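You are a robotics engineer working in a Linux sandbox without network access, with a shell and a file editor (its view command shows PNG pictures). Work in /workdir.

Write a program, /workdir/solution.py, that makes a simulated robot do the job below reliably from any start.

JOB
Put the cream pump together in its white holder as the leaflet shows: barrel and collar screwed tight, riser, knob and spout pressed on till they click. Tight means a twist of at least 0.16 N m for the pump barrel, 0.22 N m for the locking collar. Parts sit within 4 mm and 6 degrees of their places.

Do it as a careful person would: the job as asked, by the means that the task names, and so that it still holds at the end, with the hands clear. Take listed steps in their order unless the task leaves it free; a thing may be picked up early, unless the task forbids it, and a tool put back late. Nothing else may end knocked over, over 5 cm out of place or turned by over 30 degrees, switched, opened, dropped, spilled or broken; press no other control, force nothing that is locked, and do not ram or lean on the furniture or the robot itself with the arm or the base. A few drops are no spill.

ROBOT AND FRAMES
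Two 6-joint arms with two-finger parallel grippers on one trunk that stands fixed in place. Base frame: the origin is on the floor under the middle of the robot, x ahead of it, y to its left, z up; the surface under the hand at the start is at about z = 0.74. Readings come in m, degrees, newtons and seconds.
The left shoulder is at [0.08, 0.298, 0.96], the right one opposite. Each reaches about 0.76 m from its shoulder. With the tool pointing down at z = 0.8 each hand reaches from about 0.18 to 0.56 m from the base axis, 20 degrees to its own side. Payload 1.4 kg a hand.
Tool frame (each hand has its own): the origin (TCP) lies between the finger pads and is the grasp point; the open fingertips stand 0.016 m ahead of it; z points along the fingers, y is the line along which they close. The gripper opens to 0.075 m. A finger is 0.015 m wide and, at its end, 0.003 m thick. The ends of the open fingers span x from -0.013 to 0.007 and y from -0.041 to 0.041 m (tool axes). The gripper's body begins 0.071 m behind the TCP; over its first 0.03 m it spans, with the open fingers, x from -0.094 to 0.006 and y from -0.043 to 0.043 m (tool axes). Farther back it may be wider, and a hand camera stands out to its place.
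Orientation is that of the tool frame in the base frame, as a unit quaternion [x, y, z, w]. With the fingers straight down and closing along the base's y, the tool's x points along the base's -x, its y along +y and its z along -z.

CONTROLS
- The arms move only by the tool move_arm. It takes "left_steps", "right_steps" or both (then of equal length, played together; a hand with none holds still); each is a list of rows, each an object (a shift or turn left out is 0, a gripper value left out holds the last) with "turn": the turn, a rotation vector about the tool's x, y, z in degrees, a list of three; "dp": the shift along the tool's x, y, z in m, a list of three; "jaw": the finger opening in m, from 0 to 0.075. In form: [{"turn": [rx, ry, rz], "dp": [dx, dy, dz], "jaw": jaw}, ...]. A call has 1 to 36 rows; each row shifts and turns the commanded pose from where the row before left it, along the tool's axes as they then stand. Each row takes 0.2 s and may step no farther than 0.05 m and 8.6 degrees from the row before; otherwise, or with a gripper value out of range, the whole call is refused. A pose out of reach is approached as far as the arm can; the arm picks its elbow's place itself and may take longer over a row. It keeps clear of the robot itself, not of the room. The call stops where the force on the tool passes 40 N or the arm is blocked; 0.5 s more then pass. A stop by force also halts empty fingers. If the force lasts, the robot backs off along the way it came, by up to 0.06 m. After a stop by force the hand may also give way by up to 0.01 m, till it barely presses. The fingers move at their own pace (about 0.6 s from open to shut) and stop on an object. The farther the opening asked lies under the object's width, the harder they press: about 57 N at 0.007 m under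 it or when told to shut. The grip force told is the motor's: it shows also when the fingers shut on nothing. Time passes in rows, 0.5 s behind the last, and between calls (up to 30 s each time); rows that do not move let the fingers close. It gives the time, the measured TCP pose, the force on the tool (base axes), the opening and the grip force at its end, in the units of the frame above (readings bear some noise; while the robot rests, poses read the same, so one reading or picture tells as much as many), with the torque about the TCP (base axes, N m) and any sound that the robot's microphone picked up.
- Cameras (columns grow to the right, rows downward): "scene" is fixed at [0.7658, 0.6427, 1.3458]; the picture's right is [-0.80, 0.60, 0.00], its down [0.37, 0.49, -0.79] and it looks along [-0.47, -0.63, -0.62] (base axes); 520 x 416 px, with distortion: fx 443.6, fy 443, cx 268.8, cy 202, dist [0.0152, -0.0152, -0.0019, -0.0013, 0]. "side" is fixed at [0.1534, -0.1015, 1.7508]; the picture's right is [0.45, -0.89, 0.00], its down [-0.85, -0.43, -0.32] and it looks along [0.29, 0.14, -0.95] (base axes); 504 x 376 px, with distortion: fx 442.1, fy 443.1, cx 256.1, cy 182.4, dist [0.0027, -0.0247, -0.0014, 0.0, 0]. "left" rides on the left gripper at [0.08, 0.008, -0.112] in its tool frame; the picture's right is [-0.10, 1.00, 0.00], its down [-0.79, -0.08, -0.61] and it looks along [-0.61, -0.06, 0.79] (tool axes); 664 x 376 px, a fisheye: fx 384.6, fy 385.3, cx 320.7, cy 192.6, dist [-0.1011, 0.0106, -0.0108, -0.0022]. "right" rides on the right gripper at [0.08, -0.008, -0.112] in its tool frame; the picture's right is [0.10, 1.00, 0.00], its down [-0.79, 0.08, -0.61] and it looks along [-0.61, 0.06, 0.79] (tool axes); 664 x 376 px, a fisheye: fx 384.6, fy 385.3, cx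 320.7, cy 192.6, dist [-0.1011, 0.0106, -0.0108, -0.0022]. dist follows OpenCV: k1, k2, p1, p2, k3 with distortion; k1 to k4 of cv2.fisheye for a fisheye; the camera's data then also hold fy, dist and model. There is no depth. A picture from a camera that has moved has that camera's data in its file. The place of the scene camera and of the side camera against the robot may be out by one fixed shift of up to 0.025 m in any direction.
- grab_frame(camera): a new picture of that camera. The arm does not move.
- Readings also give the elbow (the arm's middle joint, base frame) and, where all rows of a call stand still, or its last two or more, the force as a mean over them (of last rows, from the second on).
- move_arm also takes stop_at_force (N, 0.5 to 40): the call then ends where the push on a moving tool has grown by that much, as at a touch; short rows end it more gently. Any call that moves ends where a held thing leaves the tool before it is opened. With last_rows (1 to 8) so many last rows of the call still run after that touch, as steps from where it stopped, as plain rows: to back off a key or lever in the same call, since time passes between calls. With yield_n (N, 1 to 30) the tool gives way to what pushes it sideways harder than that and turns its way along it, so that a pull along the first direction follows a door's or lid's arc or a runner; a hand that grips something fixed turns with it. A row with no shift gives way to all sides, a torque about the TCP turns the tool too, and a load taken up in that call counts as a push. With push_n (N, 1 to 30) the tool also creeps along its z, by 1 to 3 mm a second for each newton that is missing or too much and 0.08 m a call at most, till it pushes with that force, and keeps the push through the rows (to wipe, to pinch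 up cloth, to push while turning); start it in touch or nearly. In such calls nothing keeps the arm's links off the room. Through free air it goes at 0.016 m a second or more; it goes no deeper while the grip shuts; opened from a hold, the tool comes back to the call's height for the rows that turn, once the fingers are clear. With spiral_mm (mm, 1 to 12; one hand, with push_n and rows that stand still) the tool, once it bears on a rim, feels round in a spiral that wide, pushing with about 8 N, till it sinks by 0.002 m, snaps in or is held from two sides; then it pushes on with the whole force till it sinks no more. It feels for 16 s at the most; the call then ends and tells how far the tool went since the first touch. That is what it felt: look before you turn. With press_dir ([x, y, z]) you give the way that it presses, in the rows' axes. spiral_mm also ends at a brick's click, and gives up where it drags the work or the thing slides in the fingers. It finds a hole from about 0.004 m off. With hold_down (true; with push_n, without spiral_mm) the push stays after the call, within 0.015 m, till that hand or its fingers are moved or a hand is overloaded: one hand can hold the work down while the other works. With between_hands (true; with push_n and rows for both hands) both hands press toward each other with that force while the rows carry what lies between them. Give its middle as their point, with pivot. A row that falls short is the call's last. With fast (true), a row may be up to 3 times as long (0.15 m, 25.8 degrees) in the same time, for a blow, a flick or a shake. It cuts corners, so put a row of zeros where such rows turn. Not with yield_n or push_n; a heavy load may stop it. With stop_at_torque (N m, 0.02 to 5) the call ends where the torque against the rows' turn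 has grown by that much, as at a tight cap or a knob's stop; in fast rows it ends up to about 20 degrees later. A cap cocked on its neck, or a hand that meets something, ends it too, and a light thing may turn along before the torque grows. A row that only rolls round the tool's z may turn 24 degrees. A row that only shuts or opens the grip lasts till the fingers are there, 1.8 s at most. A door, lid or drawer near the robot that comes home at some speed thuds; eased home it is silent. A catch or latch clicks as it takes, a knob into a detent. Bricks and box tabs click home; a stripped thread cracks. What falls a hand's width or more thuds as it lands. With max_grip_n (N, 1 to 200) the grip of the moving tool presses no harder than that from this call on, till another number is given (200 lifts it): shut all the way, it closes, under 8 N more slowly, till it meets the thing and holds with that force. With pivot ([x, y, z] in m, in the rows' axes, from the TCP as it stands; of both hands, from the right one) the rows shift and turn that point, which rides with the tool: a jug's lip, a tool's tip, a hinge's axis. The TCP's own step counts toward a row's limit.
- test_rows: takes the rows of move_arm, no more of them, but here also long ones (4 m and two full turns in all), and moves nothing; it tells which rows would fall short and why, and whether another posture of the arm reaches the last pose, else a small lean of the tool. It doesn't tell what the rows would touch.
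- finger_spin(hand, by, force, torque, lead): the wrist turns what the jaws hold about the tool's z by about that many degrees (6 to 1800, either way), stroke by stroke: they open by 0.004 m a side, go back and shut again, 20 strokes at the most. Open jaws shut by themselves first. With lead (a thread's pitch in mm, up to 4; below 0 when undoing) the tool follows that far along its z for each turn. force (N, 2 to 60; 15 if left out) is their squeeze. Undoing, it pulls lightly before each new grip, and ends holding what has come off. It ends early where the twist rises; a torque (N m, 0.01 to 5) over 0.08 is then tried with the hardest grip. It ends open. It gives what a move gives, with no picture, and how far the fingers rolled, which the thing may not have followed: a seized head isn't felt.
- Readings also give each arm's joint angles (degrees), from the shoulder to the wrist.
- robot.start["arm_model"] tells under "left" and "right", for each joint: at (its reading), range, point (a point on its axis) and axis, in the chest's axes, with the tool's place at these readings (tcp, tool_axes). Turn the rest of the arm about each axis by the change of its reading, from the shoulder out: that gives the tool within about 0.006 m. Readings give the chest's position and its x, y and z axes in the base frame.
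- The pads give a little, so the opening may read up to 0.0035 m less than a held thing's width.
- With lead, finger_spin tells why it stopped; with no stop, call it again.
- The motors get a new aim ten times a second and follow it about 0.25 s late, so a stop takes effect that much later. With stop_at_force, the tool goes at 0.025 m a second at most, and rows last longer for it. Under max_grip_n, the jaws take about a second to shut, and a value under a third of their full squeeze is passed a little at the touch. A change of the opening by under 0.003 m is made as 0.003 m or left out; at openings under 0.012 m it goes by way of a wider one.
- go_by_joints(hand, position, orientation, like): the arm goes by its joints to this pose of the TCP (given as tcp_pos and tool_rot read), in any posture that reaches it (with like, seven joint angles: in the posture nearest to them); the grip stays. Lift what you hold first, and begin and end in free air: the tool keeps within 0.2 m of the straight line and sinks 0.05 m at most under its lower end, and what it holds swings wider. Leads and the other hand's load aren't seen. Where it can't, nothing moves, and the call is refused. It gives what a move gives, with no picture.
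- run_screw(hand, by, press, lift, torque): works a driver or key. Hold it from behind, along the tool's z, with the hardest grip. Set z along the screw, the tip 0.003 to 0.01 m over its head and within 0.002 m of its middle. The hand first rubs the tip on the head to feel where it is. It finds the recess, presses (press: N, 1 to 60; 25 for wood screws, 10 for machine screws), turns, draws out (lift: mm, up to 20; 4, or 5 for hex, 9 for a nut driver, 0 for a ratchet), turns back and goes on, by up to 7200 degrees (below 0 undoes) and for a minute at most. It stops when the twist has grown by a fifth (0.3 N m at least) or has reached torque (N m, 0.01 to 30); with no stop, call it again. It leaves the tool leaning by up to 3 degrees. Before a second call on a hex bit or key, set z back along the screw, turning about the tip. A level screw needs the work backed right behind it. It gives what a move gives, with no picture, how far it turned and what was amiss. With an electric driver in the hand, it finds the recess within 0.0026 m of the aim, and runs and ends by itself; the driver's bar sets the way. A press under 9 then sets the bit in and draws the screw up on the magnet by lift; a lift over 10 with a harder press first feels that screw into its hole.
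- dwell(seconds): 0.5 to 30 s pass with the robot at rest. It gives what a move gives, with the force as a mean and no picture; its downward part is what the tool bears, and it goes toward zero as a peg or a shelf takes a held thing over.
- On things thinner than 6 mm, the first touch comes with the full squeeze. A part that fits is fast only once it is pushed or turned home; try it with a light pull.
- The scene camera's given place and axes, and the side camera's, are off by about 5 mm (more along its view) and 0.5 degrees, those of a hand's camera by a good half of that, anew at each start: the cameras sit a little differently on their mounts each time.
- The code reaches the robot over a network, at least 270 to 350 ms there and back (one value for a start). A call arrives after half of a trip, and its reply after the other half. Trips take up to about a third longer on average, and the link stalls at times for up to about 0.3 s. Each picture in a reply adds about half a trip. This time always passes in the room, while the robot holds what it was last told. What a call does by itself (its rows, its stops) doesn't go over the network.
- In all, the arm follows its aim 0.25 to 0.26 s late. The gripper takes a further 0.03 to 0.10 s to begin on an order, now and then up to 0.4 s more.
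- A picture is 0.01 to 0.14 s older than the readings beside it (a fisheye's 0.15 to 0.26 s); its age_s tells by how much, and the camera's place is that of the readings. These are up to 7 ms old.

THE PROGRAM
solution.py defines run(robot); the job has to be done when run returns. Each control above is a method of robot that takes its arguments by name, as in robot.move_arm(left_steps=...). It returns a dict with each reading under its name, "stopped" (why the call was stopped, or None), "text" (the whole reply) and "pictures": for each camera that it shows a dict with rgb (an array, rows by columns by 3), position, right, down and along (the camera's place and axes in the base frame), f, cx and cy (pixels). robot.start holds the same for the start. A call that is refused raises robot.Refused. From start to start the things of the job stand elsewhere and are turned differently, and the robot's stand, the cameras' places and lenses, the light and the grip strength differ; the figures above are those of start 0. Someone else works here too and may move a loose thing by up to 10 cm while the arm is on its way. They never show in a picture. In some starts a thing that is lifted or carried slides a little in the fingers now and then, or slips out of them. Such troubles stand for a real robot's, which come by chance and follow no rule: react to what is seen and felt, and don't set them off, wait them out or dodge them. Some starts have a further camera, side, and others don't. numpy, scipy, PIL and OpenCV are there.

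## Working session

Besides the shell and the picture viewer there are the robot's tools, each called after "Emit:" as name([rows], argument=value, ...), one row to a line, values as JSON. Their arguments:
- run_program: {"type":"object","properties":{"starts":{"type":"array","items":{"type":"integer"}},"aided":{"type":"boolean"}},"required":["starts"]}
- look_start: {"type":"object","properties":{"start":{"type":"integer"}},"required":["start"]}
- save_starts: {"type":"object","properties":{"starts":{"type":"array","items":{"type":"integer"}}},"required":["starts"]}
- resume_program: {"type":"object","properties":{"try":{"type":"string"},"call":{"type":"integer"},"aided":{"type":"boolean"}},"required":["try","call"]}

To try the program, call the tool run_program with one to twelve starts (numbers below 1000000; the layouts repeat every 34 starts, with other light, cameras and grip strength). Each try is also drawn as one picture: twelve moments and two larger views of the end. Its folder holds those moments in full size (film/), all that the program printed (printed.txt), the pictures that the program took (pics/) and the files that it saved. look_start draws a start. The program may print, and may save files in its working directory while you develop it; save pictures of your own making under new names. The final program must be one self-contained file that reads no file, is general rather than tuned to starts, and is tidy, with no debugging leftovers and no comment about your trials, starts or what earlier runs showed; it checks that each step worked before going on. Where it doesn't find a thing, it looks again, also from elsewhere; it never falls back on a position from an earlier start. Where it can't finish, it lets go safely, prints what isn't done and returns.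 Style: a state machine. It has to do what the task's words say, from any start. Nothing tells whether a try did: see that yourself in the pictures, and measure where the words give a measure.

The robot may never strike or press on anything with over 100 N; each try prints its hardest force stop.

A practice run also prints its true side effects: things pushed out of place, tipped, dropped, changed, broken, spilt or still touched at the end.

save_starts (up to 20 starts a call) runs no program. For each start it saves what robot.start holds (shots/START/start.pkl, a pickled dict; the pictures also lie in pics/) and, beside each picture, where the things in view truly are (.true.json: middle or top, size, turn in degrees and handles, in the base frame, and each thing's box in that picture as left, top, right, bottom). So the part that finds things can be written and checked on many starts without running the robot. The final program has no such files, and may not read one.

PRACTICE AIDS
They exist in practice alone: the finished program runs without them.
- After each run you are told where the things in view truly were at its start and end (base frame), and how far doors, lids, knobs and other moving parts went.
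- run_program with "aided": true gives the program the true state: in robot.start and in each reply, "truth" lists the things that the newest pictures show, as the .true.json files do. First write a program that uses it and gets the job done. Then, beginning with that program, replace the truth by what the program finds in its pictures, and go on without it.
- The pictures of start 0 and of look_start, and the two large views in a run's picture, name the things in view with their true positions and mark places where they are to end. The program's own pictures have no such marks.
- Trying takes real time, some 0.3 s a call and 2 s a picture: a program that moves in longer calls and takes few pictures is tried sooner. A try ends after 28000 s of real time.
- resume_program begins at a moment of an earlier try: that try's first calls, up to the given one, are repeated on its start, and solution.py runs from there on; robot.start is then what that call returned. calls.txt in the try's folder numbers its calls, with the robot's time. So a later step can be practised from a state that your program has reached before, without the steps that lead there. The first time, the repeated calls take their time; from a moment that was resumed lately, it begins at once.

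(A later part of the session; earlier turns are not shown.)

View /workdir/tmp/a.png

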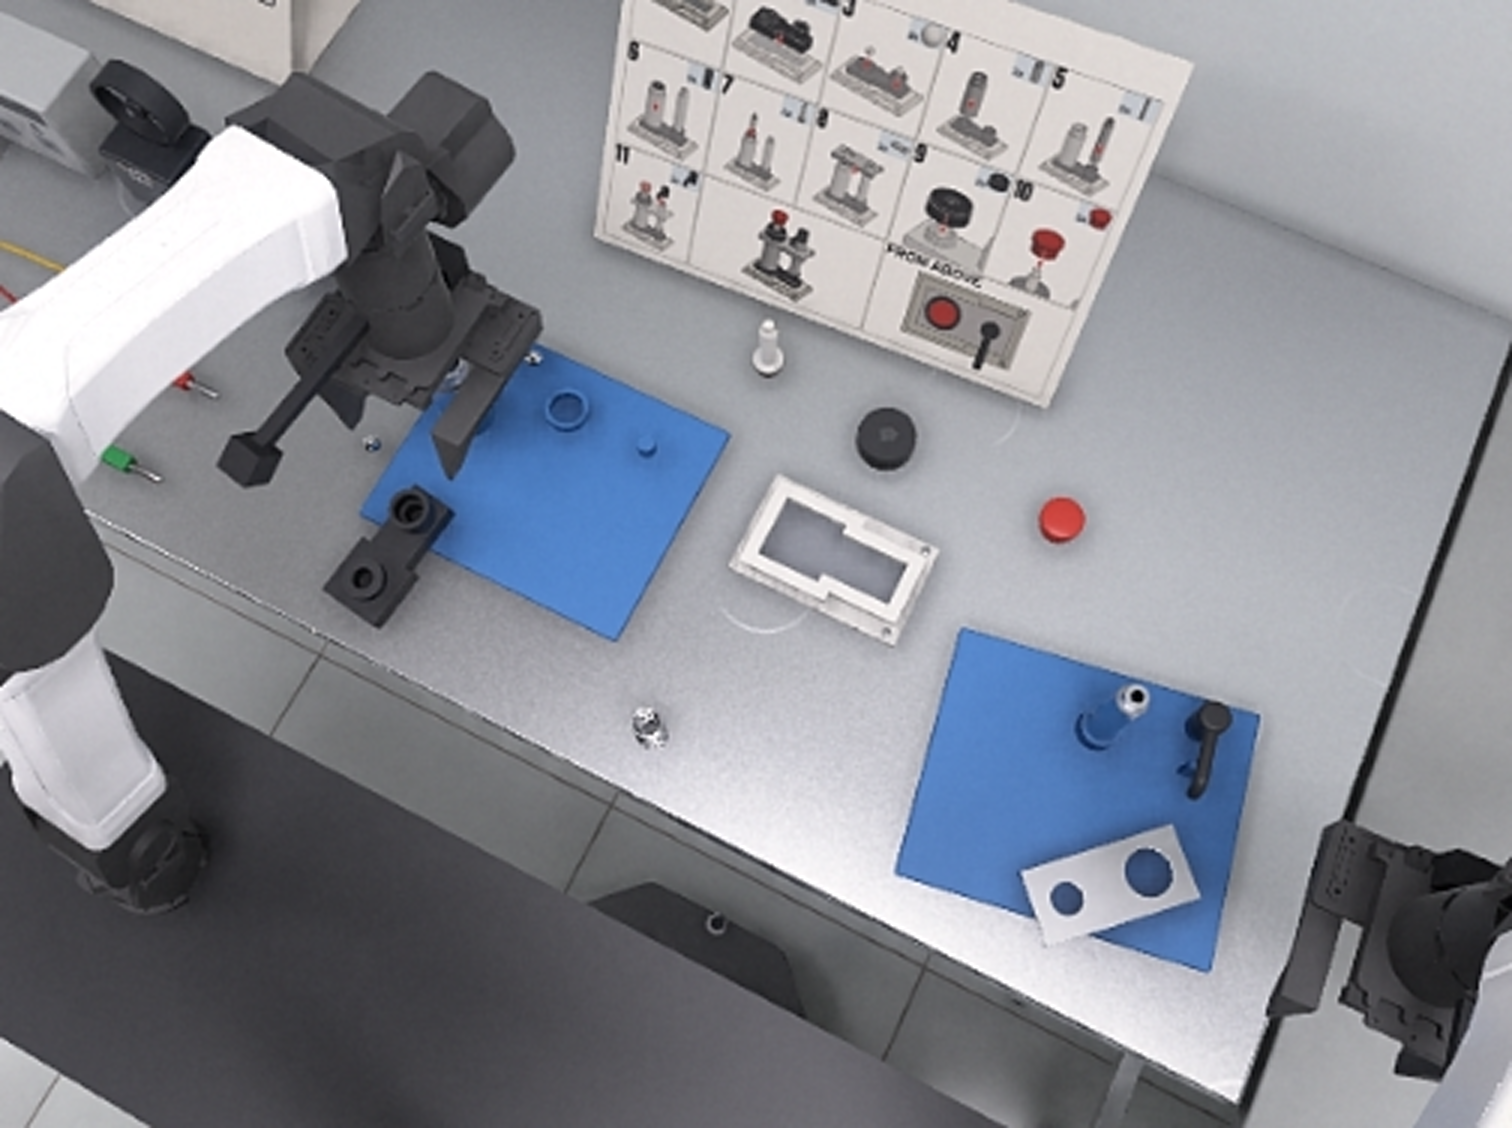

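View /workdir/tmp/b.png

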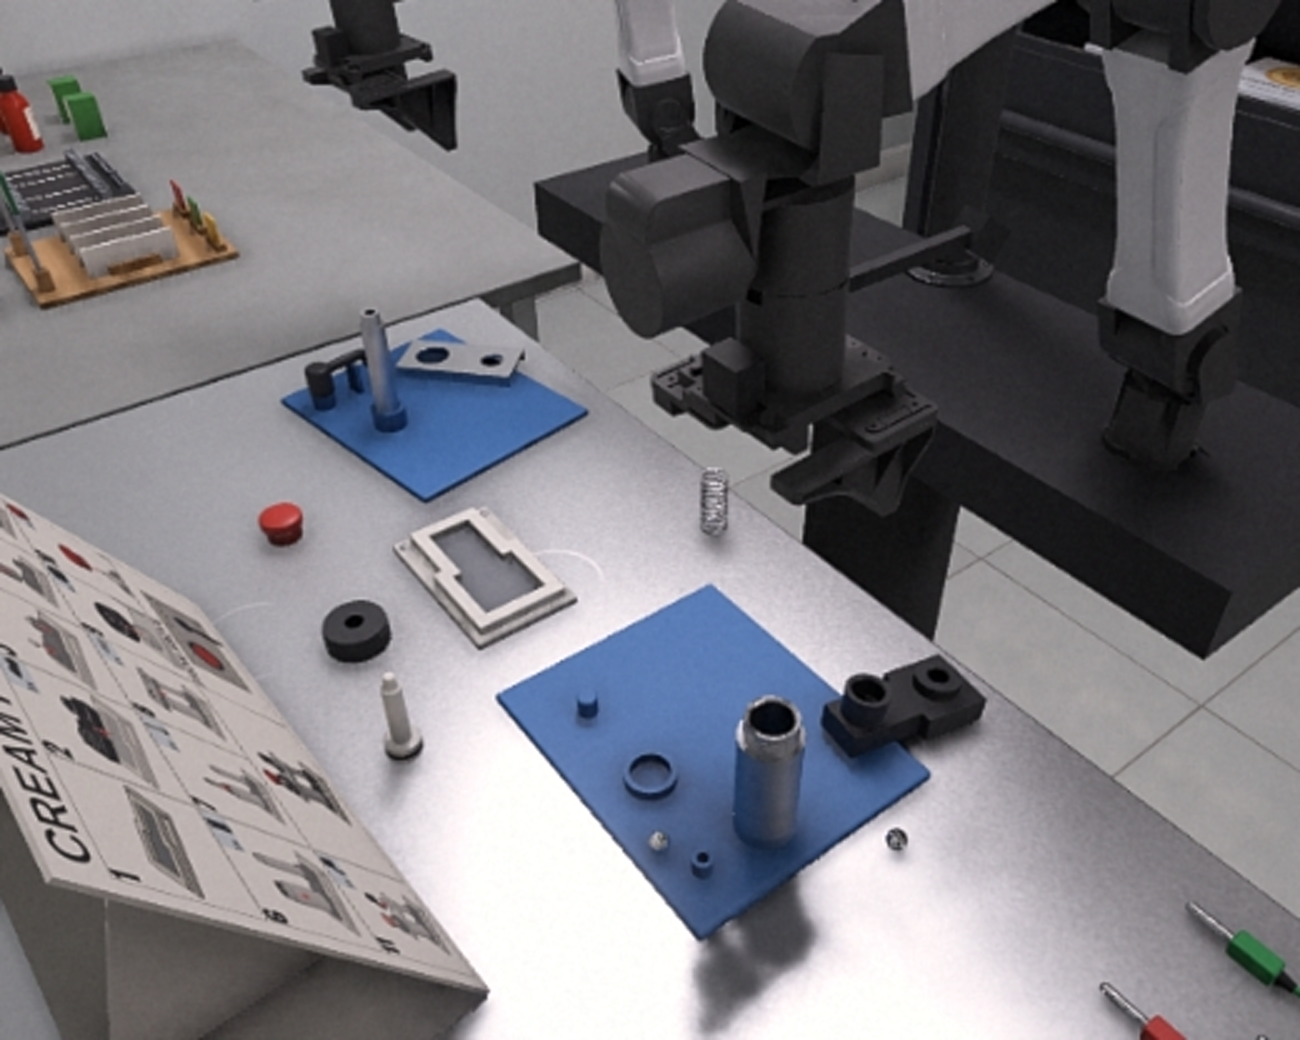

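```bash
cd /workdir; cat > truth.py <<'E'
import json,glob,os
PARTS=['valve body','valve ball','pump barrel','riser tube','return spring','pump plunger','cover plate','locking collar','pump knob','pump spout']
def load(s):
    T={}
    for c in ['scene','side','left','right']:
        f=f'/workdir/shots/{s}/pics/000_{c}.true.json'
        if os.path.exists(f):
            for t in json.load(open(f))['things']:
                T[(t['name'],tuple(t['centre']))]=t
    return [T[k] for k in sorted(T)]
E
python3 - <<'E'
from truth import *
import numpy as np
for n in PARTS+['drying board','leaflet']:
    print('==',n)
    L=[]
    for s in range(34):
        for t in load(s):
            if t['name']==n:
                L.append('%d:(%.2f,%.2f,%.3f y%d t%d)'%(s,*t['centre'],t['yaw'],t['tilt']))
    print(' '.join(L))
names=set()
for s in range(34):
    for t in load(s): names.add((t['name'],tuple(t['size'])))
print(sorted(names))
E
```

```text
== valve body
0:(0.33,0.32,0.767 y-8 t6) 1:(0.32,0.19,0.766 y-165 t6) 2:(0.21,0.12,0.760 y82 t0) 3:(0.70,0.37,0.760 y70 t0) 4:(0.46,0.21,0.765 y-61 t8) 5:(0.23,0.15,0.766 y-135 t7) 6:(0.37,0.25,0.768 y99 t0) 7:(0.30,0.17,0.760 y93 t0) 8:(0.52,0.39,0.760 y36 t0) 9:(0.30,0.23,0.768 y-55 t0) 10:(0.30,-0.04,0.764 y-106 t9) 11:(0.23,-0.12,0.760 y-129 t0) 12:(0.32,0.27,0.766 y-61 t6) 13:(0.55,0.35,0.765 y101 t4) 14:(0.28,-0.04,0.760 y-28 t0) 15:(0.25,0.12,0.760 y100 t0) 16:(0.26,0.12,0.768 y180 t0) 17:(0.60,0.26,0.760 y129 t0) 18:(0.42,0.37,0.767 y-15 t11) 19:(0.34,0.35,0.767 y8 t7) 20:(0.56,0.17,0.760 y-76 t0) 21:(0.59,0.11,0.760 y-25 t0) 22:(0.62,0.43,0.760 y-37 t0) 23:(0.41,0.24,0.768 y-35 t0) 24:(0.32,0.40,0.766 y112 t6) 25:(0.35,0.40,0.760 y-87 t0) 26:(0.67,0.30,0.760 y84 t0) 27:(0.28,-0.01,0.760 y-91 t0) 28:(0.59,0.48,0.760 y8 t0) 29:(0.44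,0.41,0.767 y-119 t6) 30:(0.30,0.10,0.768 y-13 t0) 31:(0.26,0.20,0.767 y-18 t7) 32:(0.33,0.13,0.768 y-75 t0) 33:(0.27,0.12,0.760 y89 t0)
== valve ball
0:(0.41,0.39,0.747 y130 t0) 0:(0.53,0.30,0.755 y159 t0) 1:(0.30,0.27,0.747 y-29 t0) 1:(0.35,0.36,0.755 y-92 t0) 2:(0.39,0.22,0.755 y179 t0) 2:(0.43,0.28,0.755 y-12 t0) 3:(0.45,0.12,0.764 y22 t0) 3:(0.51,0.21,0.755 y92 t0) 4:(0.35,0.05,0.747 y155 t110) 4:(0.52,0.04,0.747 y-41 t0) 5:(0.34,0.02,0.747 y-100 t0) 5:(0.49,0.07,0.747 y9 t0) 6:(0.45,0.29,0.747 y63 t0) 6:(0.52,-0.01,0.747 y58 t0) 7:(0.39,0.19,0.755 y60 t0) 7:(0.41,0.11,0.755 y-117 t0) 8:(0.21,0.23,0.747 y22 t0) 8:(0.40,-0.01,0.755 y-93 t89) 9:(0.43,-0.06,0.755 y130 t0) 9:(0.56,0.24,0.747 y117 t0) 10:(0.22,0.27,0.755 y-48 t0) 10:(0.37,0.19,0.755 y119 t0) 11:(0.40,-0.07,0.755 y106 t0) 11:(0.40,0.19,0.755 y28 t0) 12:(0.53,0.26,0.755 y3 t0) 12:(0.58,0.31,0.747 y70 t0) 13:(0.35,0.21,0.747 y-81 t0) 13:(0.36,0.29,0.747 y-177 t0) 14:(0.41,0.13,0.755 y-83 t0) 14:(0.44,0.11,0.755 y-70 t0) 15:(0.42,0.12,0.755 y-30 t0) 15:(0.50,0.32,0.747 y167 t0) 16:(0.24,-0.07,0.747 y-30 t0) 16:(0.48,0.30,0.747 y-88 t0) 17:(0.30,0.07,0.747 y-159 t0) 17:(0.63,0.01,0.747 y-29 t138) 18:(0.28,0.34,0.747 y70 t0) 18:(0.48,0.14,0.755 y61 t0) 19:(0.45,0.09,0.747 y-3 t0) 19:(0.56,0.14,0.747 y46 t0) 20:(0.28,0.16,0.755 y-122 t0) 20:(0.32,0.04,0.755 y-174 t0) 21:(0.23,-0.04,0.747 y-35 t0) 21:(0.47,0.06,0.747 y178 t0) 22:(0.45,0.30,0.755 y5 t0) 22:(0.54,0.34,0.755 y125 t0) 23:(0.57,0.23,0.755 y-88 t0) 23:(0.58,0.29,0.755 y-106 t0) 24:(0.30,0.28,0.755 y-93 t0) 24:(0.37,0.20,0.755 y85 t0) 25:(0.44,0.07,0.755 y1 t0) 25:(0.45,0.17,0.755 y117 t0) 26:(0.39,0.06,0.747 y-75 t0) 26:(0.59,0.25,0.747 y-36 t0) 27:(0.41,0.34,0.747 y-22 t0) 27:(0.52,0.05,0.747 y-99 t0) 28:(0.39,0.21,0.755 y110 t0) 28:(0.40,0.29,0.755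 y125 t0) 29:(0.52,0.24,0.755 y34 t9) 29:(0.63,0.19,0.747 y-168 t0) 30:(0.32,-0.01,0.747 y108 t0) 30:(0.50,-0.06,0.747 y-8 t0) 31:(0.31,0.03,0.747 y143 t0) 31:(0.36,-0.05,0.764 y-32 t0) 32:(0.37,-0.09,0.747 y-149 t0) 32:(0.43,0.09,0.755 y144 t0) 33:(0.49,0.06,0.747 y9 t0) 33:(0.55,0.01,0.747 y125 t0)
== pump barrel
0:(0.47,0.33,0.798 y-75 t0) 1:(0.35,-0.01,0.760 y-97 t90) 2:(0.25,0.02,0.760 y174 t90) 3:(0.55,0.14,0.760 y-115 t90) 4:(0.48,0.11,0.763 y30 t94) 5:(0.27,-0.05,0.760 y58 t90) 6:(0.21,0.04,0.761 y17 t90) 7:(0.35,-0.10,0.760 y24 t90) 8:(0.50,0.10,0.764 y-73 t96) 9:(0.56,-0.04,0.760 y-179 t90) 10:(0.50,0.12,0.760 y72 t90) 11:(0.22,0.03,0.760 y-43 t90) 12:(0.31,-0.03,0.760 y-48 t90) 13:(0.44,-0.12,0.760 y-133 t90) 14:(0.57,0.19,0.760 y81 t90) 15:(0.55,0.24,0.760 y103 t90) 16:(0.24,-0.18,0.760 y-131 t90) 17:(0.35,-0.08,0.760 y-170 t90) 18:(0.56,0.14,0.760 y120 t90) 19:(0.35,0.24,0.768 y52 t90) 20:(0.25,0.21,0.768 y-21 t90) 21:(0.41,0.23,0.768 y-115 t90) 22:(0.63,0.05,0.761 y-28 t90) 23:(0.47,0.06,0.760 y-53 t90) 24:(0.43,0.22,0.768 y63 t90) 25:(0.51,0.27,0.760 y158 t90) 26:(0.34,0.01,0.760 y0 t90) 27:(0.51,-0.07,0.760 y85 t90) 28:(0.33,0.04,0.760 y-170 t90) 29:(0.37,0.13,0.764 y-161 t97) 30:(0.48,-0.12,0.761 y-27 t90) 31:(0.25,0.35,0.760 y13 t90) 32:(0.24,-0.03,0.761 y8 t90) 33:(0.41,0.34,0.768 y-36 t90)
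== riser tube
0:(0.45,-0.24,0.808 y-81 t0) 1:(0.48,-0.26,0.808 y-87 t0) 2:(0.34,-0.29,0.808 y-100 t0) 3:(0.44,-0.18,0.808 y-89 t0) 4:(0.40,-0.30,0.808 y-90 t0) 5:(0.37,-0.38,0.808 y-87 t0) 6:(0.42,-0.33,0.808 y-97 t0) 7:(0.53,-0.34,0.808 y-102 t0) 8:(0.44,-0.32,0.808 y-84 t0) 9:(0.47,-0.32,0.808 y-100 t0) 10:(0.39,-0.24,0.808 y-86 t0) 11:(0.39,-0.36,0.808 y-91 t0) 12:(0.49,-0.25,0.808 y-91 t0) 13:(0.55,-0.30,0.808 y-90 t0) 14:(0.43,-0.38,0.808 y-95 t0) 15:(0.45,-0.30,0.808 y-90 t0) 16:(0.47,-0.38,0.808 y-102 t0) 17:(0.45,-0.25,0.808 y-90 t0) 18:(0.45,-0.25,0.808 y-90 t0) 19:(0.49,-0.24,0.808 y-91 t0) 20:(0.48,-0.39,0.808 y-88 t0) 21:(0.40,-0.40,0.808 y-90 t0) 22:(0.50,-0.20,0.808 y-90 t0) 23:(0.45,-0.31,0.808 y-92 t0) 24:(0.34,-0.22,0.808 y-93 t0) 25:(0.49,-0.30,0.808 y-97 t0) 26:(0.45,-0.23,0.808 y-68 t0) 27:(0.44,-0.31,0.808 y-89 t0) 28:(0.47,-0.18,0.808 y-86 t0) 29:(0.53,-0.29,0.808 y-94 t0) 30:(0.46,-0.34,0.808 y-101 t0) 31:(0.37,-0.27,0.808 y-82 t0) 32:(0.39,-0.33,0.808 y-85 t0) 33:(0.42,-0.32,0.808 y-89 t0)
== return spring
0:(0.30,0.07,0.767 y-22 t0) 1:(0.45,0.23,0.775 y152 t0) 2:(0.28,-0.07,0.767 y178 t0) 3:(0.60,0.35,0.767 y-8 t0) 4:(0.51,-0.09,0.767 y45 t0) 5:(0.30,-0.17,0.767 y44 t0) 6:(0.58,-0.10,0.767 y-95 t0) 7:(0.32,0.06,0.752 y-91 t90) 8:(0.28,-0.02,0.767 y162 t0) 9:(0.35,0.02,0.767 y96 t0) 10:(0.53,0.35,0.767 y-76 t0) 11:(0.21,0.18,0.767 y159 t0) 12:(0.57,0.07,0.767 y-87 t0) 13:(0.64,-0.07,0.767 y147 t0) 14:(0.55,-0.12,0.767 y133 t0) 15:(0.25,-0.02,0.767 y-141 t0) 16:(0.33,-0.20,0.767 y-90 t0) 17:(0.34,0.41,0.767 y-3 t0) 18:(0.27,0.29,0.752 y-101 t90) 19:(0.50,0.41,0.767 y-136 t0) 20:(0.47,-0.01,0.767 y-73 t0) 21:(0.31,-0.02,0.752 y-9 t90) 22:(0.31,0.10,0.767 y136 t0) 23:(0.53,0.02,0.767 y-15 t0) 24:(0.51,0.39,0.752 y-46 t90) 25:(0.55,-0.04,0.767 y177 t0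) 26:(0.34,0.09,0.767 y176 t0) 27:(0.26,0.12,0.775 y138 t0) 28:(0.57,-0.02,0.767 y4 t0) 29:(0.42,0.21,0.775 y10 t0) 30:(0.47,0.20,0.775 y126 t0) 31:(0.49,-0.02,0.767 y-60 t0) 32:(0.57,-0.20,0.767 y92 t0) 33:(0.34,0.02,0.767 y-35 t0)
== pump plunger
0:(0.62,0.13,0.777 y12 t0) 1:(0.66,0.21,0.777 y141 t0) 2:(0.41,0.05,0.777 y55 t0) 3:(0.30,0.29,0.777 y-149 t0) 4:(0.47,-0.01,0.777 y-44 t0) 5:(0.20,0.25,0.777 y128 t0) 6:(0.55,0.26,0.777 y115 t0) 7:(0.39,0.31,0.777 y126 t0) 8:(0.22,0.29,0.750 y-105 t96) 9:(0.35,-0.12,0.777 y116 t0) 10:(0.21,0.02,0.777 y-5 t0) 11:(0.29,-0.06,0.750 y35 t96) 12:(0.64,0.39,0.777 y-135 t0) 13:(0.64,0.37,0.777 y-137 t0) 14:(0.37,0.18,0.785 y75 t0) 15:(0.53,0.04,0.777 y-19 t0) 16:(0.31,-0.04,0.777 y97 t0) 17:(0.55,-0.10,0.777 y-85 t0) 18:(0.32,0.08,0.777 y-27 t0) 19:(0.63,0.28,0.777 y2 t0) 20:(0.47,0.11,0.777 y-171 t0) 21:(0.50,-0.00,0.777 y-65 t0) 22:(0.36,0.36,0.785 y-28 t0) 23:(0.30,0.15,0.777 y149 t0) 24:(0.41,0.08,0.760 y-20 t77) 25:(0.22,0.10,0.777 y-93 t0) 26:(0.34,0.28,0.785 y-107 t0) 27:(0.42,0.03,0.761 y180 t77) 28:(0.58,0.11,0.777 y175 t0) 29:(0.38,0.27,0.785 y33 t0) 30:(0.37,0.20,0.785 y-139 t0) 31:(0.52,-0.14,0.777 y-86 t0) 32:(0.56,0.26,0.777 y-17 t0) 33:(0.57,-0.04,0.777 y-151 t0)
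== cover plate
0:(0.35,-0.29,0.754 y133 t0) 1:(0.36,-0.43,0.751 y-155 t5) 2:(0.23,-0.22,0.754 y83 t0) 3:(0.47,-0.38,0.746 y24 t0) 4:(0.24,-0.27,0.754 y-33 t7) 5:(0.51,-0.10,0.746 y103 t0) 6:(0.55,-0.39,0.746 y108 t0) 7:(0.42,-0.25,0.754 y-46 t0) 8:(0.33,-0.21,0.751 y-147 t9) 9:(0.55,-0.44,0.751 y6 t9) 10:(0.60,-0.34,0.746 y-178 t0) 11:(0.23,-0.42,0.754 y-163 t6) 12:(0.31,-0.34,0.751 y73 t9) 13:(0.38,-0.27,0.753 y-3 t6) 14:(0.56,-0.23,0.746 y-68 t0) 15:(0.27,-0.18,0.751 y-56 t9) 16:(0.41,-0.32,0.754 y78 t0) 17:(0.50,-0.41,0.751 y-15 t4) 18:(0.29,-0.05,0.746 y-117 t0) 19:(0.60,0.00,0.746 y93 t0) 20:(0.36,-0.52,0.751 y30 t9) 21:(0.50,-0.50,0.746 y81 t0) 22:(0.37,-0.00,0.746 y44 t0) 23:(0.27,-0.40,0.751 y-117 t9) 24:(0.30,-0.42,0.746 y-27 t0) 25:(0.24,-0.06,0.746 y105 t0) 26:(0.55,-0.21,0.751 y34 t4) 27:(0.31,-0.48,0.751 y-68 t9) 28:(0.36,-0.17,0.754 y-44 t0) 29:(0.53,-0.19,0.754 y20 t0) 30:(0.34,-0.43,0.754 y42 t0) 31:(0.24,-0.17,0.751 y18 t9) 32:(0.29,-0.36,0.754 y-108 t0) 33:(0.32,-0.11,0.746 y109 t0)
== locking collar
0:(0.60,0.01,0.750 y-3 t0) 1:(0.39,-0.10,0.750 y9 t0) 2:(0.57,-0.34,0.750 y48 t0) 3:(0.35,0.10,0.750 y91 t0) 4:(0.50,-0.19,0.750 y63 t0) 5:(0.23,-0.19,0.750 y-155 t0) 6:(0.35,-0.32,0.758 y39 t0) 7:(0.61,-0.12,0.750 y81 t0) 8:(0.48,-0.26,0.758 y147 t0) 9:(0.28,-0.12,0.750 y-2 t0) 10:(0.25,-0.40,0.750 y-154 t0) 11:(0.52,-0.20,0.750 y134 t0) 12:(0.64,-0.33,0.750 y34 t0) 13:(0.34,-0.03,0.750 y-87 t0) 14:(0.32,-0.18,0.750 y-138 t0) 15:(0.55,-0.23,0.750 y104 t0) 16:(0.45,-0.14,0.754 y-156 t10) 17:(0.58,-0.21,0.750 y-81 t0) 18:(0.60,-0.34,0.750 y168 t0) 19:(0.59,-0.23,0.750 y158 t0) 20:(0.45,-0.18,0.754 y89 t11) 21:(0.25,-0.21,0.750 y-144 t0) 22:(0.39,0.12,0.750 y-30 t0) 23:(0.38,-0.13,0.755 y-169 t13) 24:(0.24,0.01,0.750 y-30 t0) 25:(0.24,-0.29,0.750 y45 t0) 26:(0.41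,-0.05,0.750 y59 t0) 27:(0.20,-0.00,0.750 y159 t0) 28:(0.51,-0.32,0.755 y40 t12) 29:(0.36,-0.36,0.757 y-54 t17) 30:(0.22,-0.05,0.750 y-46 t0) 31:(0.27,-0.28,0.758 y128 t0) 32:(0.33,-0.15,0.750 y95 t0) 33:(0.53,-0.26,0.750 y96 t0)
== pump knob
0:(0.60,-0.15,0.752 y122 t0) 1:(0.44,-0.18,0.760 y-9 t0) 2:(0.46,-0.35,0.752 y136 t0) 3:(0.57,-0.03,0.752 y143 t0) 4:(0.21,-0.38,0.752 y44 t0) 5:(0.25,-0.44,0.760 y142 t0) 6:(0.36,-0.49,0.752 y65 t0) 7:(0.52,-0.27,0.760 y-89 t0) 8:(0.35,-0.30,0.760 y28 t0) 9:(0.26,-0.36,0.752 y87 t0) 10:(0.23,-0.32,0.757 y19 t27) 11:(0.61,-0.39,0.752 y-156 t0) 12:(0.56,-0.12,0.752 y26 t0) 13:(0.49,-0.44,0.752 y-75 t0) 14:(0.46,-0.20,0.752 y-30 t0) 15:(0.30,-0.34,0.760 y88 t0) 16:(0.26,-0.34,0.752 y45 t0) 17:(0.26,-0.26,0.752 y-120 t0) 18:(0.37,-0.27,0.760 y-125 t0) 19:(0.29,-0.33,0.752 y-69 t0) 20:(0.25,-0.28,0.752 y136 t0) 21:(0.22,-0.29,0.752 y151 t0) 22:(0.65,-0.34,0.752 y-17 t0) 23:(0.55,-0.15,0.752 y-91 t0) 24:(0.45,-0.16,0.752 y-61 t0) 25:(0.39,-0.24,0.760 y135 t0) 26:(0.64,-0.34,0.752 y2 t0) 27:(0.26,-0.14,0.752 y40 t0) 28:(0.68,-0.17,0.752 y-44 t0) 29:(0.62,-0.07,0.752 y-82 t0) 30:(0.21,-0.25,0.752 y24 t0) 31:(0.42,-0.27,0.760 y175 t0) 32:(0.31,-0.50,0.752 y32 t0) 33:(0.34,-0.44,0.760 y-53 t0)
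== pump spout
0:(0.47,-0.31,0.779 y-81 t1) 1:(0.48,-0.34,0.779 y-87 t1) 2:(0.33,-0.36,0.779 y-100 t1) 3:(0.44,-0.26,0.779 y-89 t1) 4:(0.40,-0.38,0.779 y-90 t1) 5:(0.38,-0.46,0.779 y-87 t1) 6:(0.42,-0.40,0.779 y-97 t1) 7:(0.52,-0.41,0.779 y-102 t1) 8:(0.45,-0.39,0.779 y-84 t1) 9:(0.46,-0.40,0.779 y-100 t1) 10:(0.39,-0.31,0.779 y-86 t1) 11:(0.39,-0.43,0.779 y-91 t1) 12:(0.49,-0.33,0.779 y-91 t1) 13:(0.55,-0.38,0.779 y-90 t1) 14:(0.43,-0.45,0.779 y-95 t1) 15:(0.45,-0.38,0.779 y-90 t1) 16:(0.46,-0.45,0.779 y-102 t1) 17:(0.45,-0.33,0.779 y-90 t1) 18:(0.45,-0.33,0.779 y-90 t1) 19:(0.49,-0.31,0.779 y-91 t1) 20:(0.49,-0.47,0.779 y-88 t1) 21:(0.40,-0.47,0.779 y-90 t1) 22:(0.50,-0.28,0.779 y-90 t1) 23:(0.45,-0.38,0.779 y-92 t1) 24:(0.33,-0.29,0.779 y-93 t1) 25:(0.48,-0.38,0.779 y-97 t1) 26:(0.48,-0.30,0.779 y-68 t1) 27:(0.44,-0.38,0.779 y-89 t1) 28:(0.48,-0.26,0.779 y-86 t1) 29:(0.52,-0.36,0.779 y-94 t1) 30:(0.44,-0.41,0.779 y-101 t1) 31:(0.39,-0.35,0.779 y-82 t1) 32:(0.39,-0.41,0.779 y-85 t1) 33:(0.42,-0.40,0.779 y-89 t1)
== drying board
0:(0.40,-0.25,0.760 y-81 t0) 0:(0.45,0.24,0.752 y-90 t0) 1:(0.43,-0.27,0.760 y-87 t0) 1:(0.44,0.26,0.752 y-88 t0) 2:(0.29,-0.28,0.760 y-100 t0) 2:(0.37,0.23,0.752 y-100 t0) 3:(0.39,-0.18,0.760 y-89 t0) 3:(0.45,0.29,0.752 y-90 t0) 4:(0.33,0.19,0.752 y-84 t0) 4:(0.35,-0.30,0.760 y-90 t0) 5:(0.32,-0.38,0.760 y-87 t0) 5:(0.35,0.14,0.752 y-90 t0) 6:(0.37,-0.32,0.760 y-97 t0) 7:(0.46,0.14,0.752 y-91 t0) 7:(0.48,-0.33,0.760 y-102 t0) 8:(0.37,0.18,0.752 y-95 t0) 8:(0.39,-0.32,0.760 y-84 t0) 9:(0.40,0.20,0.752 y-79 t0) 9:(0.42,-0.31,0.760 y-100 t0) 10:(0.31,0.28,0.752 y-87 t0) 10:(0.34,-0.24,0.760 y-86 t0) 11:(0.34,-0.36,0.760 y-91 t0) 11:(0.42,0.16,0.752 y-76 t0) 12:(0.44,-0.25,0.760 y-91 t0) 13:(0.50,-0.30,0.760 y-90 t0) 13:(0.52,0.17,0.752 y-84 t0) 14:(0.38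,0.16,0.752 y-94 t0) 14:(0.38,-0.37,0.760 y-95 t0) 15:(0.40,-0.30,0.760 y-90 t0) 15:(0.40,0.20,0.752 y-90 t0) 16:(0.33,0.14,0.752 y-87 t0) 16:(0.42,-0.37,0.760 y-102 t0) 17:(0.40,-0.25,0.760 y-90 t0) 17:(0.40,0.24,0.752 y-90 t0) 18:(0.40,-0.25,0.760 y-90 t0) 18:(0.40,0.24,0.752 y-90 t0) 19:(0.44,-0.24,0.760 y-91 t0) 19:(0.45,0.24,0.752 y-90 t0) 20:(0.43,-0.39,0.760 y-88 t0) 21:(0.35,-0.40,0.760 y-90 t0) 22:(0.45,-0.20,0.760 y-90 t0) 23:(0.40,-0.30,0.760 y-92 t0) 23:(0.49,0.24,0.752 y-94 t0) 24:(0.29,-0.21,0.760 y-93 t0) 24:(0.38,0.25,0.752 y-92 t0) 25:(0.35,0.20,0.752 y-90 t0) 25:(0.44,-0.30,0.760 y-97 t0) 26:(0.41,-0.25,0.760 y-68 t0) 26:(0.43,0.26,0.752 y-97 t0) 27:(0.35,0.20,0.752 y-90 t0) 27:(0.39,-0.31,0.760 y-89 t0) 28:(0.42,-0.19,0.760 y-86 t0) 28:(0.46,0.27,0.752 y-88 t0) 29:(0.46,0.25,0.752 y-109 t0) 29:(0.48,-0.28,0.760 y-94 t0) 30:(0.36,0.14,0.752 y-97 t0) 30:(0.41,-0.33,0.760 y-101 t0) 31:(0.32,-0.28,0.760 y-82 t0) 31:(0.37,0.19,0.752 y-87 t0) 32:(0.34,-0.34,0.760 y-85 t0) 32:(0.39,0.15,0.752 y-80 t0) 33:(0.37,-0.32,0.760 y-89 t0) 33:(0.44,0.23,0.752 y-94 t0)
== leaflet
2:(0.63,-0.01,0.873 y-80 t0) 4:(0.69,-0.08,0.873 y-79 t0) 5:(0.69,-0.17,0.873 y-93 t0) 8:(0.67,-0.03,0.873 y-87 t0) 10:(0.70,-0.02,0.873 y-84 t0) 11:(0.67,-0.10,0.873 y-89 t0) 14:(0.75,-0.12,0.873 y-86 t0) 15:(0.73,0.04,0.873 y-98 t0) 16:(0.68,-0.11,0.873 y-90 t0) 18:(0.73,0.03,0.873 y-91 t0) 24:(0.64,0.13,0.873 y-96 t0) 27:(0.68,-0.09,0.873 y-84 t0) 30:(0.71,-0.14,0.873 y-89 t0) 33:(0.73,-0.02,0.873 y-85 t0)
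[('blue plug', (0.014, 0.014, 0.068)), ('cover plate', (0.12, 0.056, 0.013)), ('drying board', (0.24, 0.2, 0.024)), ('drying board', (0.24, 0.2, 0.039)), ('green plug', (0.014, 0.014, 0.068)), ('green price ticket', (0.032, 0.003, 0.04)), ('lane divider', (0.004, 0.104, 0.038)), ('leaflet', (0.42, 0.193, 0.265)), ('locking collar', (0.049, 0.049, 0.02)), ('pump barrel', (0.041, 0.041, 0.101)), ('pump knob', (0.036, 0.036, 0.024)), ('pump plunger', (0.026, 0.026, 0.075)), ('pump spout', (0.025, 0.074, 0.028)), ('red plug', (0.014, 0.014, 0.068)), ('return spring', (0.024, 0.024, 0.055)), ('riser tube', (0.022, 0.022, 0.121)), ('valve ball', (0.014, 0.014, 0.014)), ('valve body', (0.11, 0.052, 0.041)), ('yellow plug', (0.014, 0.014, 0.068)), ('yellow price ticket', (0.032, 0.003, 0.04))]
```

```bash
cd /workdir; python3 - <<'E'
import cv2,numpy as np
for k,rng in enumerate([range(0,12),range(12,24),range(24,34)]):
    ims=[]
    for s in rng:
        im=cv2.imread(f'shots/{s}/pics/000_side.png'); im=cv2.resize(im,(504,376)); cv2.putText(im,str(s),(5,25),0,0.9,(0,0,255),2); ims.append(im)
    while len(ims)<12: ims.append(np.zeros_like(ims[0]))
    cv2.imwrite(f'tmp/side{k}.png',np.vstack([np.hstack(ims[i*4:i*4+4]) for i in range(3)]))
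E
```

```text
(no output)
```

View /workdir/tmp/side0.png

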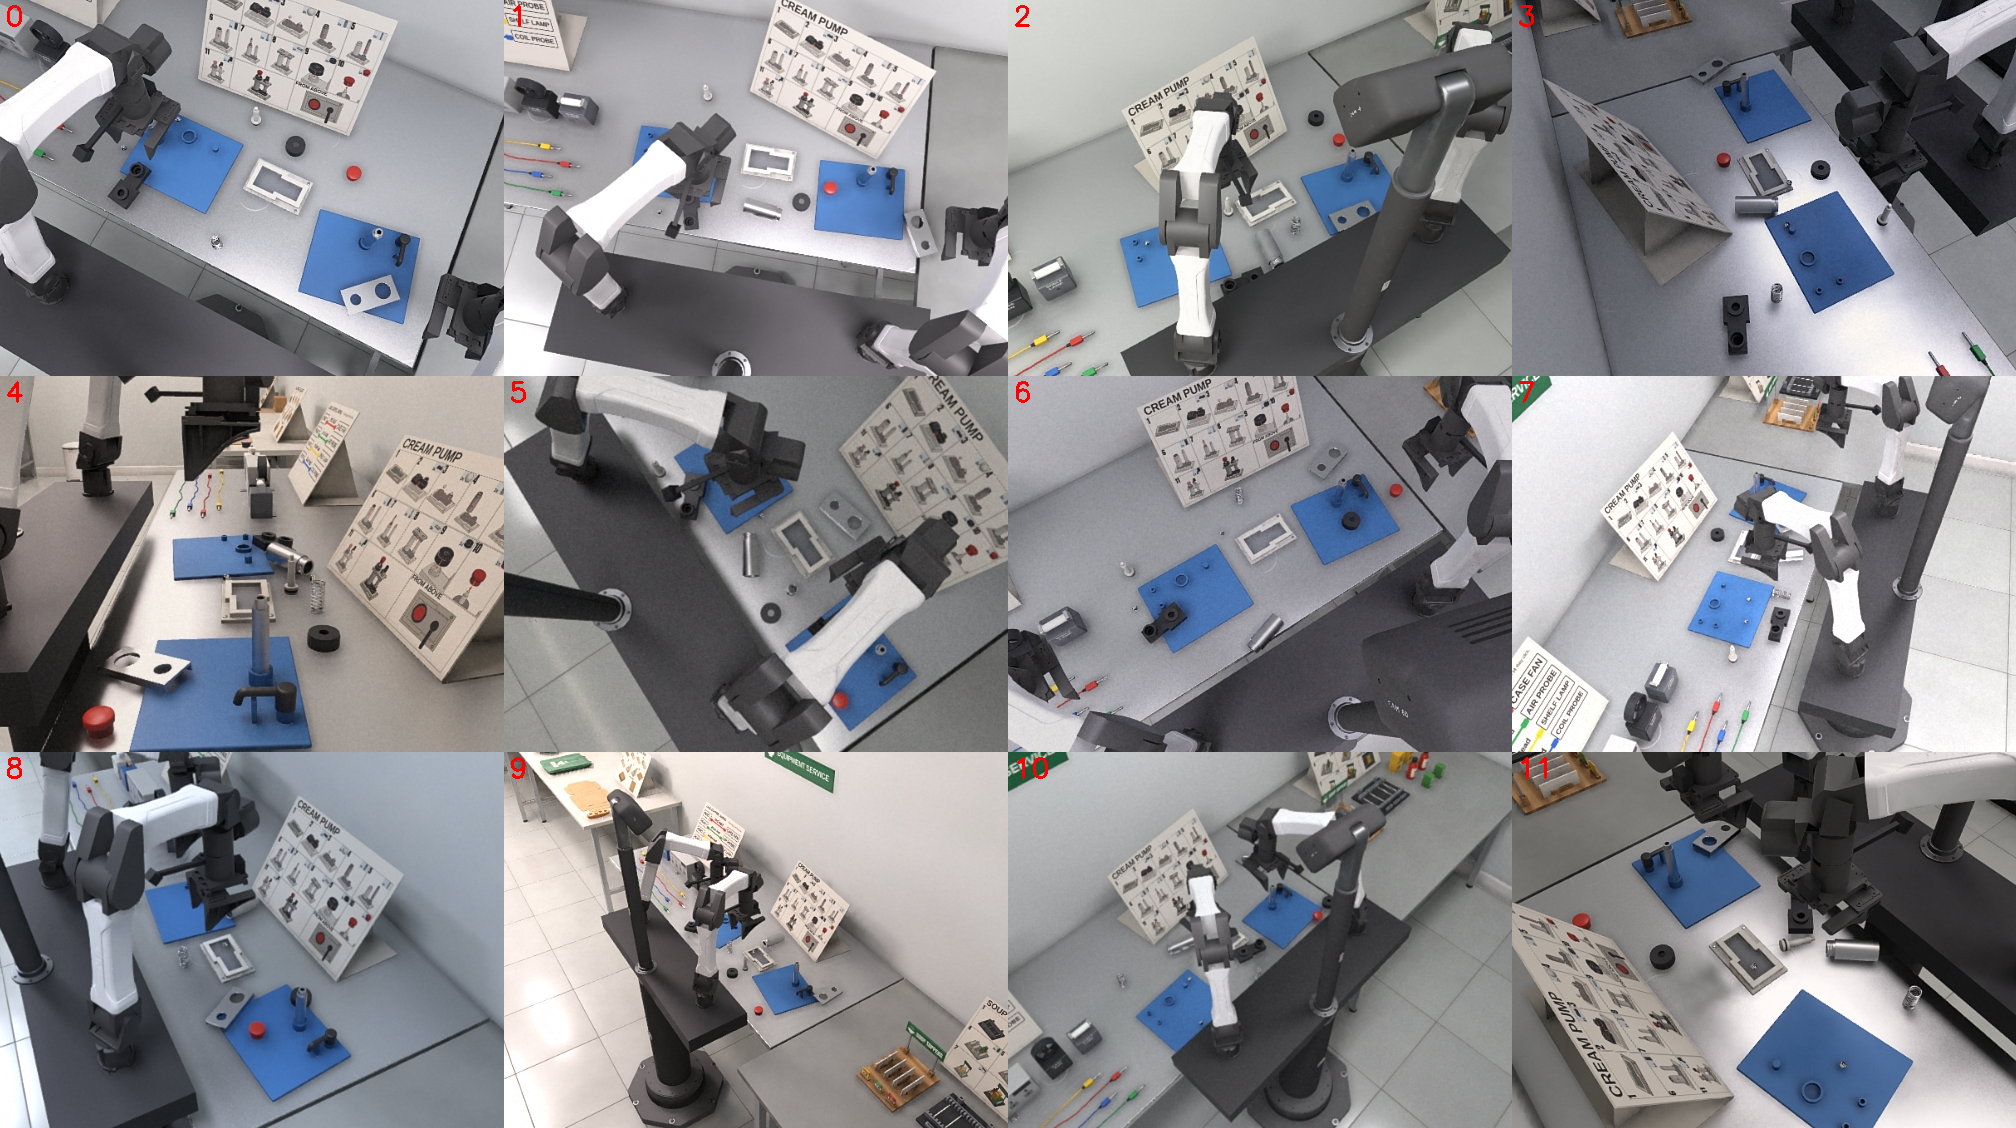

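```bash
cd /workdir; python3 - <<'E'
import cv2,numpy as np,pickle
ims=[]
for s in range(12):
    im=cv2.imread(f'shots/{s}/pics/000_scene.png'); im=cv2.resize(im,(480,384)); cv2.putText(im,str(s),(5,25),0,0.9,(0,0,255),2); ims.append(im)
cv2.imwrite(f'tmp/scene0.png',np.vstack([np.hstack(ims[i*4:i*4+4]) for i in range(3)]))
for s in range(34):
    d=pickle.load(open(f'shots/{s}/start.pkl','rb'))
    P=d['pictures']
    print(s,' | '.join(f"{c} {P[c]['rgb'].shape[:2]} f{P[c]['f']:.0f} {np.round(P[c]['position'],2)}" if c in('scene','side') else f"{c} {P[c]['rgb'].shape[:2]} f{P[c]['f']:.0f} {P[c].get('model')}" for c in P if c!='right'), np.round(d['left_tcp_pos'],2),np.round(d['right_tcp_pos'],2))
E
```

```text
0 scene (416, 520) f444 [0.77 0.64 1.35] | left (376, 664) f385 fisheye | side (376, 504) f442 [ 0.15 -0.1   1.75] [0.37 0.27 0.96] [ 0.29 -0.41  0.96]
1 scene (416, 520) f471 [ 0.52 -0.82  1.47] | left (376, 664) f385 fisheye | side (376, 504) f412 [ 0.14 -0.04  1.84] [0.3  0.14 0.96] [ 0.27 -0.44  0.98]
2 scene (416, 520) f422 [ 0.53 -0.55  1.63] | left (376, 664) f385 fisheye | side (376, 504) f518 [-0.27  0.34  1.92] [0.32 0.09 0.96] [ 0.24 -0.49  0.96]
3 scene (416, 520) f390 [ 0.37 -0.58  1.65] | left (376, 664) f385 fisheye | side (376, 504) f400 [0.75 0.6  1.55] [0.32 0.28 0.96] [ 0.29 -0.41  0.96]
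4 scene (416, 520) f494 [ 0.7  -0.49  1.57] | left (376, 664) f385 fisheye | side (376, 504) f518 [ 0.36 -0.88  1.13] [0.31 0.13 0.96] [ 0.31 -0.13  1.  ]
5 scene (416, 520) f521 [0.61 0.37 1.53] | left (376, 664) f385 fisheye | side (376, 504) f428 [ 0.19 -0.2   1.74] [0.27 0.04 0.96] [ 0.35 -0.25  0.98]
6 scene (416, 520) f489 [0.5  0.64 1.58] | left (376, 664) f385 fisheye | side (376, 504) f425 [0.05 0.15 1.81] [0.26 0.47 1.01] [ 0.26 -0.46  0.99]
7 scene (416, 520) f473 [0.46 0.61 1.43] | left (376, 664) f385 fisheye | side (376, 504) f518 [0.08 1.   2.07] [0.32 0.11 0.96] [ 0.26 -0.47  0.99]
8 scene (416, 520) f419 [ 0.67 -0.62  1.45] | left (376, 664) f385 fisheye | side (376, 504) f518 [ 0.04 -0.92  1.66] [0.35 0.18 0.96] [ 0.3  -0.15  1.  ]
9 scene (416, 520) f491 [ 0.25 -0.81  1.49] | left (376, 664) f385 fisheye | side (376, 504) f518 [-0.53 -1.55  2.26] [0.31 0.12 0.96] [ 0.3  -0.15  1.  ]
10 scene (416, 520) f493 [ 0.68 -0.08  1.8 ] | left (376, 664) f385 fisheye | side (376, 504) f518 [-0.43  0.68  2.26] [0.32 0.1  0.96] [ 0.34 -0.2   0.96]
11 scene (416, 520) f494 [ 0.1  -0.8   1.47] | left (376, 664) f385 fisheye | side (376, 504) f482 [0.69 0.35 1.55] [0.27 0.02 0.96] [ 0.32 -0.23  1.  ]
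12 scene (416, 520) f426 [ 0.39 -0.63  1.59] | left (376, 664) f385 fisheye | side (376, 504) f518 [-0.18  0.58  1.91] [0.25 0.48 0.96] [ 0.27 -0.45  1.01]
13 scene (416, 520) f384 [ 0.56 -0.64  1.57] | left (376, 664) f385 fisheye | side (376, 504) f518 [0.09 0.97 1.64] [0.3  0.15 1.01] [ 0.28 -0.44  0.96]
14 scene (416, 520) f432 [0.72 0.29 1.58] | left (376, 664) f385 fisheye | side (376, 504) f518 [-0.1  -1.27  1.94] [0.32 0.09 0.96] [ 0.35 -0.18  0.96]
15 scene (416, 520) f436 [0.23 0.7  1.35] | left (376, 664) f385 fisheye | side (376, 504) f518 [0.68 1.31 1.74] [0.3  0.14 0.96] [ 0.35 -0.19  0.96]
16 scene (416, 520) f481 [-0.09 -0.77  1.34] | left (376, 664) f385 fisheye | side (376, 504) f418 [0.67 0.6  1.34] [0.26 0.07 1.  ] [ 0.34 -0.24  0.96]
17 scene (416, 520) f533 [0.74 0.59 1.48] | left (376, 664) f385 fisheye | side (376, 504) f356 [ 0.1  -0.57  1.59] [0.32 0.1  0.96] [ 0.24 -0.49  0.96]
18 scene (416, 520) f568 [0.06 0.72 1.4 ] | left (376, 664) f385 fisheye | side (376, 504) f518 [ 0.15 -0.71  1.4 ] [0.32 0.11 0.96] [ 0.32 -0.1   0.96]
19 scene (416, 520) f436 [0.65 0.74 1.38] | left (376, 664) f385 fisheye | side (376, 504) f518 [ 0.02 -1.05  1.52] [0.34 0.19 0.96] [ 0.28 -0.43  0.96]
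20 scene (416, 520) f526 [0.54 0.52 1.66] | left (376, 664) f385 fisheye | side (376, 504) f488 [-0.15  0.38  1.66] [0.27 0.44 1.  ] [ 0.33 -0.22  0.98]
21 scene (416, 520) f569 [0.51 0.63 1.6 ] | left (376, 664) f385 fisheye | side (376, 504) f423 [0.13 0.14 1.87] [0.28 0.43 0.98] [ 0.24 -0.49  0.96]
22 scene (416, 520) f486 [0.76 0.81 1.38] | left (376, 664) f385 fisheye | side (376, 504) f518 [-0.74  1.31  2.29] [0.2  0.52 0.99] [ 0.3  -0.39  0.96]
23 scene (416, 520) f569 [ 0.72 -0.85  1.82] | left (376, 664) f385 fisheye | side (376, 504) f518 [-0.01  0.94  2.11] [0.3  0.15 1.  ] [ 0.27 -0.45  0.96]
24 scene (416, 520) f532 [0.2  0.8  1.37] | left (376, 664) f385 fisheye | side (376, 504) f406 [ 0.65 -0.72  1.37] [0.28 0.28 1.  ] [ 0.27 -0.05  0.96]
25 scene (416, 520) f365 [ 0.64 -0.45  1.62] | left (376, 664) f385 fisheye | side (376, 504) f518 [-0.26 -0.95  2.15] [0.3  0.15 1.02] [ 0.27 -0.44  1.02]
26 scene (416, 520) f447 [0.81 0.35 1.63] | left (376, 664) f385 fisheye | side (376, 504) f444 [0.01 0.38 1.63] [0.32 0.23 0.96] [ 0.28 -0.43  1.  ]
27 scene (416, 520) f473 [0.65 0.55 1.45] | left (376, 664) f385 fisheye | side (376, 504) f438 [ 0.18 -0.84  1.45] [0.31 0.13 0.99] [ 0.35 -0.18  0.96]
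28 scene (416, 520) f426 [0.33 0.84 1.41] | left (376, 664) f385 fisheye | side (376, 504) f364 [ 0.66 -0.48  1.66] [0.28 0.17 1.  ] [ 0.27 -0.44  1.  ]
29 scene (416, 520) f522 [0.22 0.75 1.94] | left (376, 664) f385 fisheye | side (376, 504) f437 [0.8 0.7 1.4] [0.34 0.2  0.96] [ 0.28 -0.44  0.96]
30 scene (416, 520) f480 [ 0.18 -0.82  1.38] | left (376, 664) f385 fisheye | side (376, 504) f458 [0.65 0.46 1.37] [0.31 0.11 0.96] [ 0.35 -0.19  0.96]
31 scene (416, 520) f536 [ 0.05 -0.69  1.44] | left (376, 664) f385 fisheye | side (376, 504) f426 [0.71 0.44 1.62] [0.27 0.05 0.96] [ 0.28 -0.18  1.01]
32 scene (416, 520) f569 [ 0.01 -1.05  1.66] | left (376, 664) f385 fisheye | side (376, 504) f439 [0.58 0.55 1.45] [0.26 0.08 0.99] [ 0.3  -0.16  1.01]
33 scene (416, 520) f431 [0.43 0.64 1.48] | left (376, 664) f385 fisheye | side (376, 504) f428 [ 0.24 -0.71  1.48] [0.26 0.08 0.99] [ 0.34 -0.21  0.96]
```

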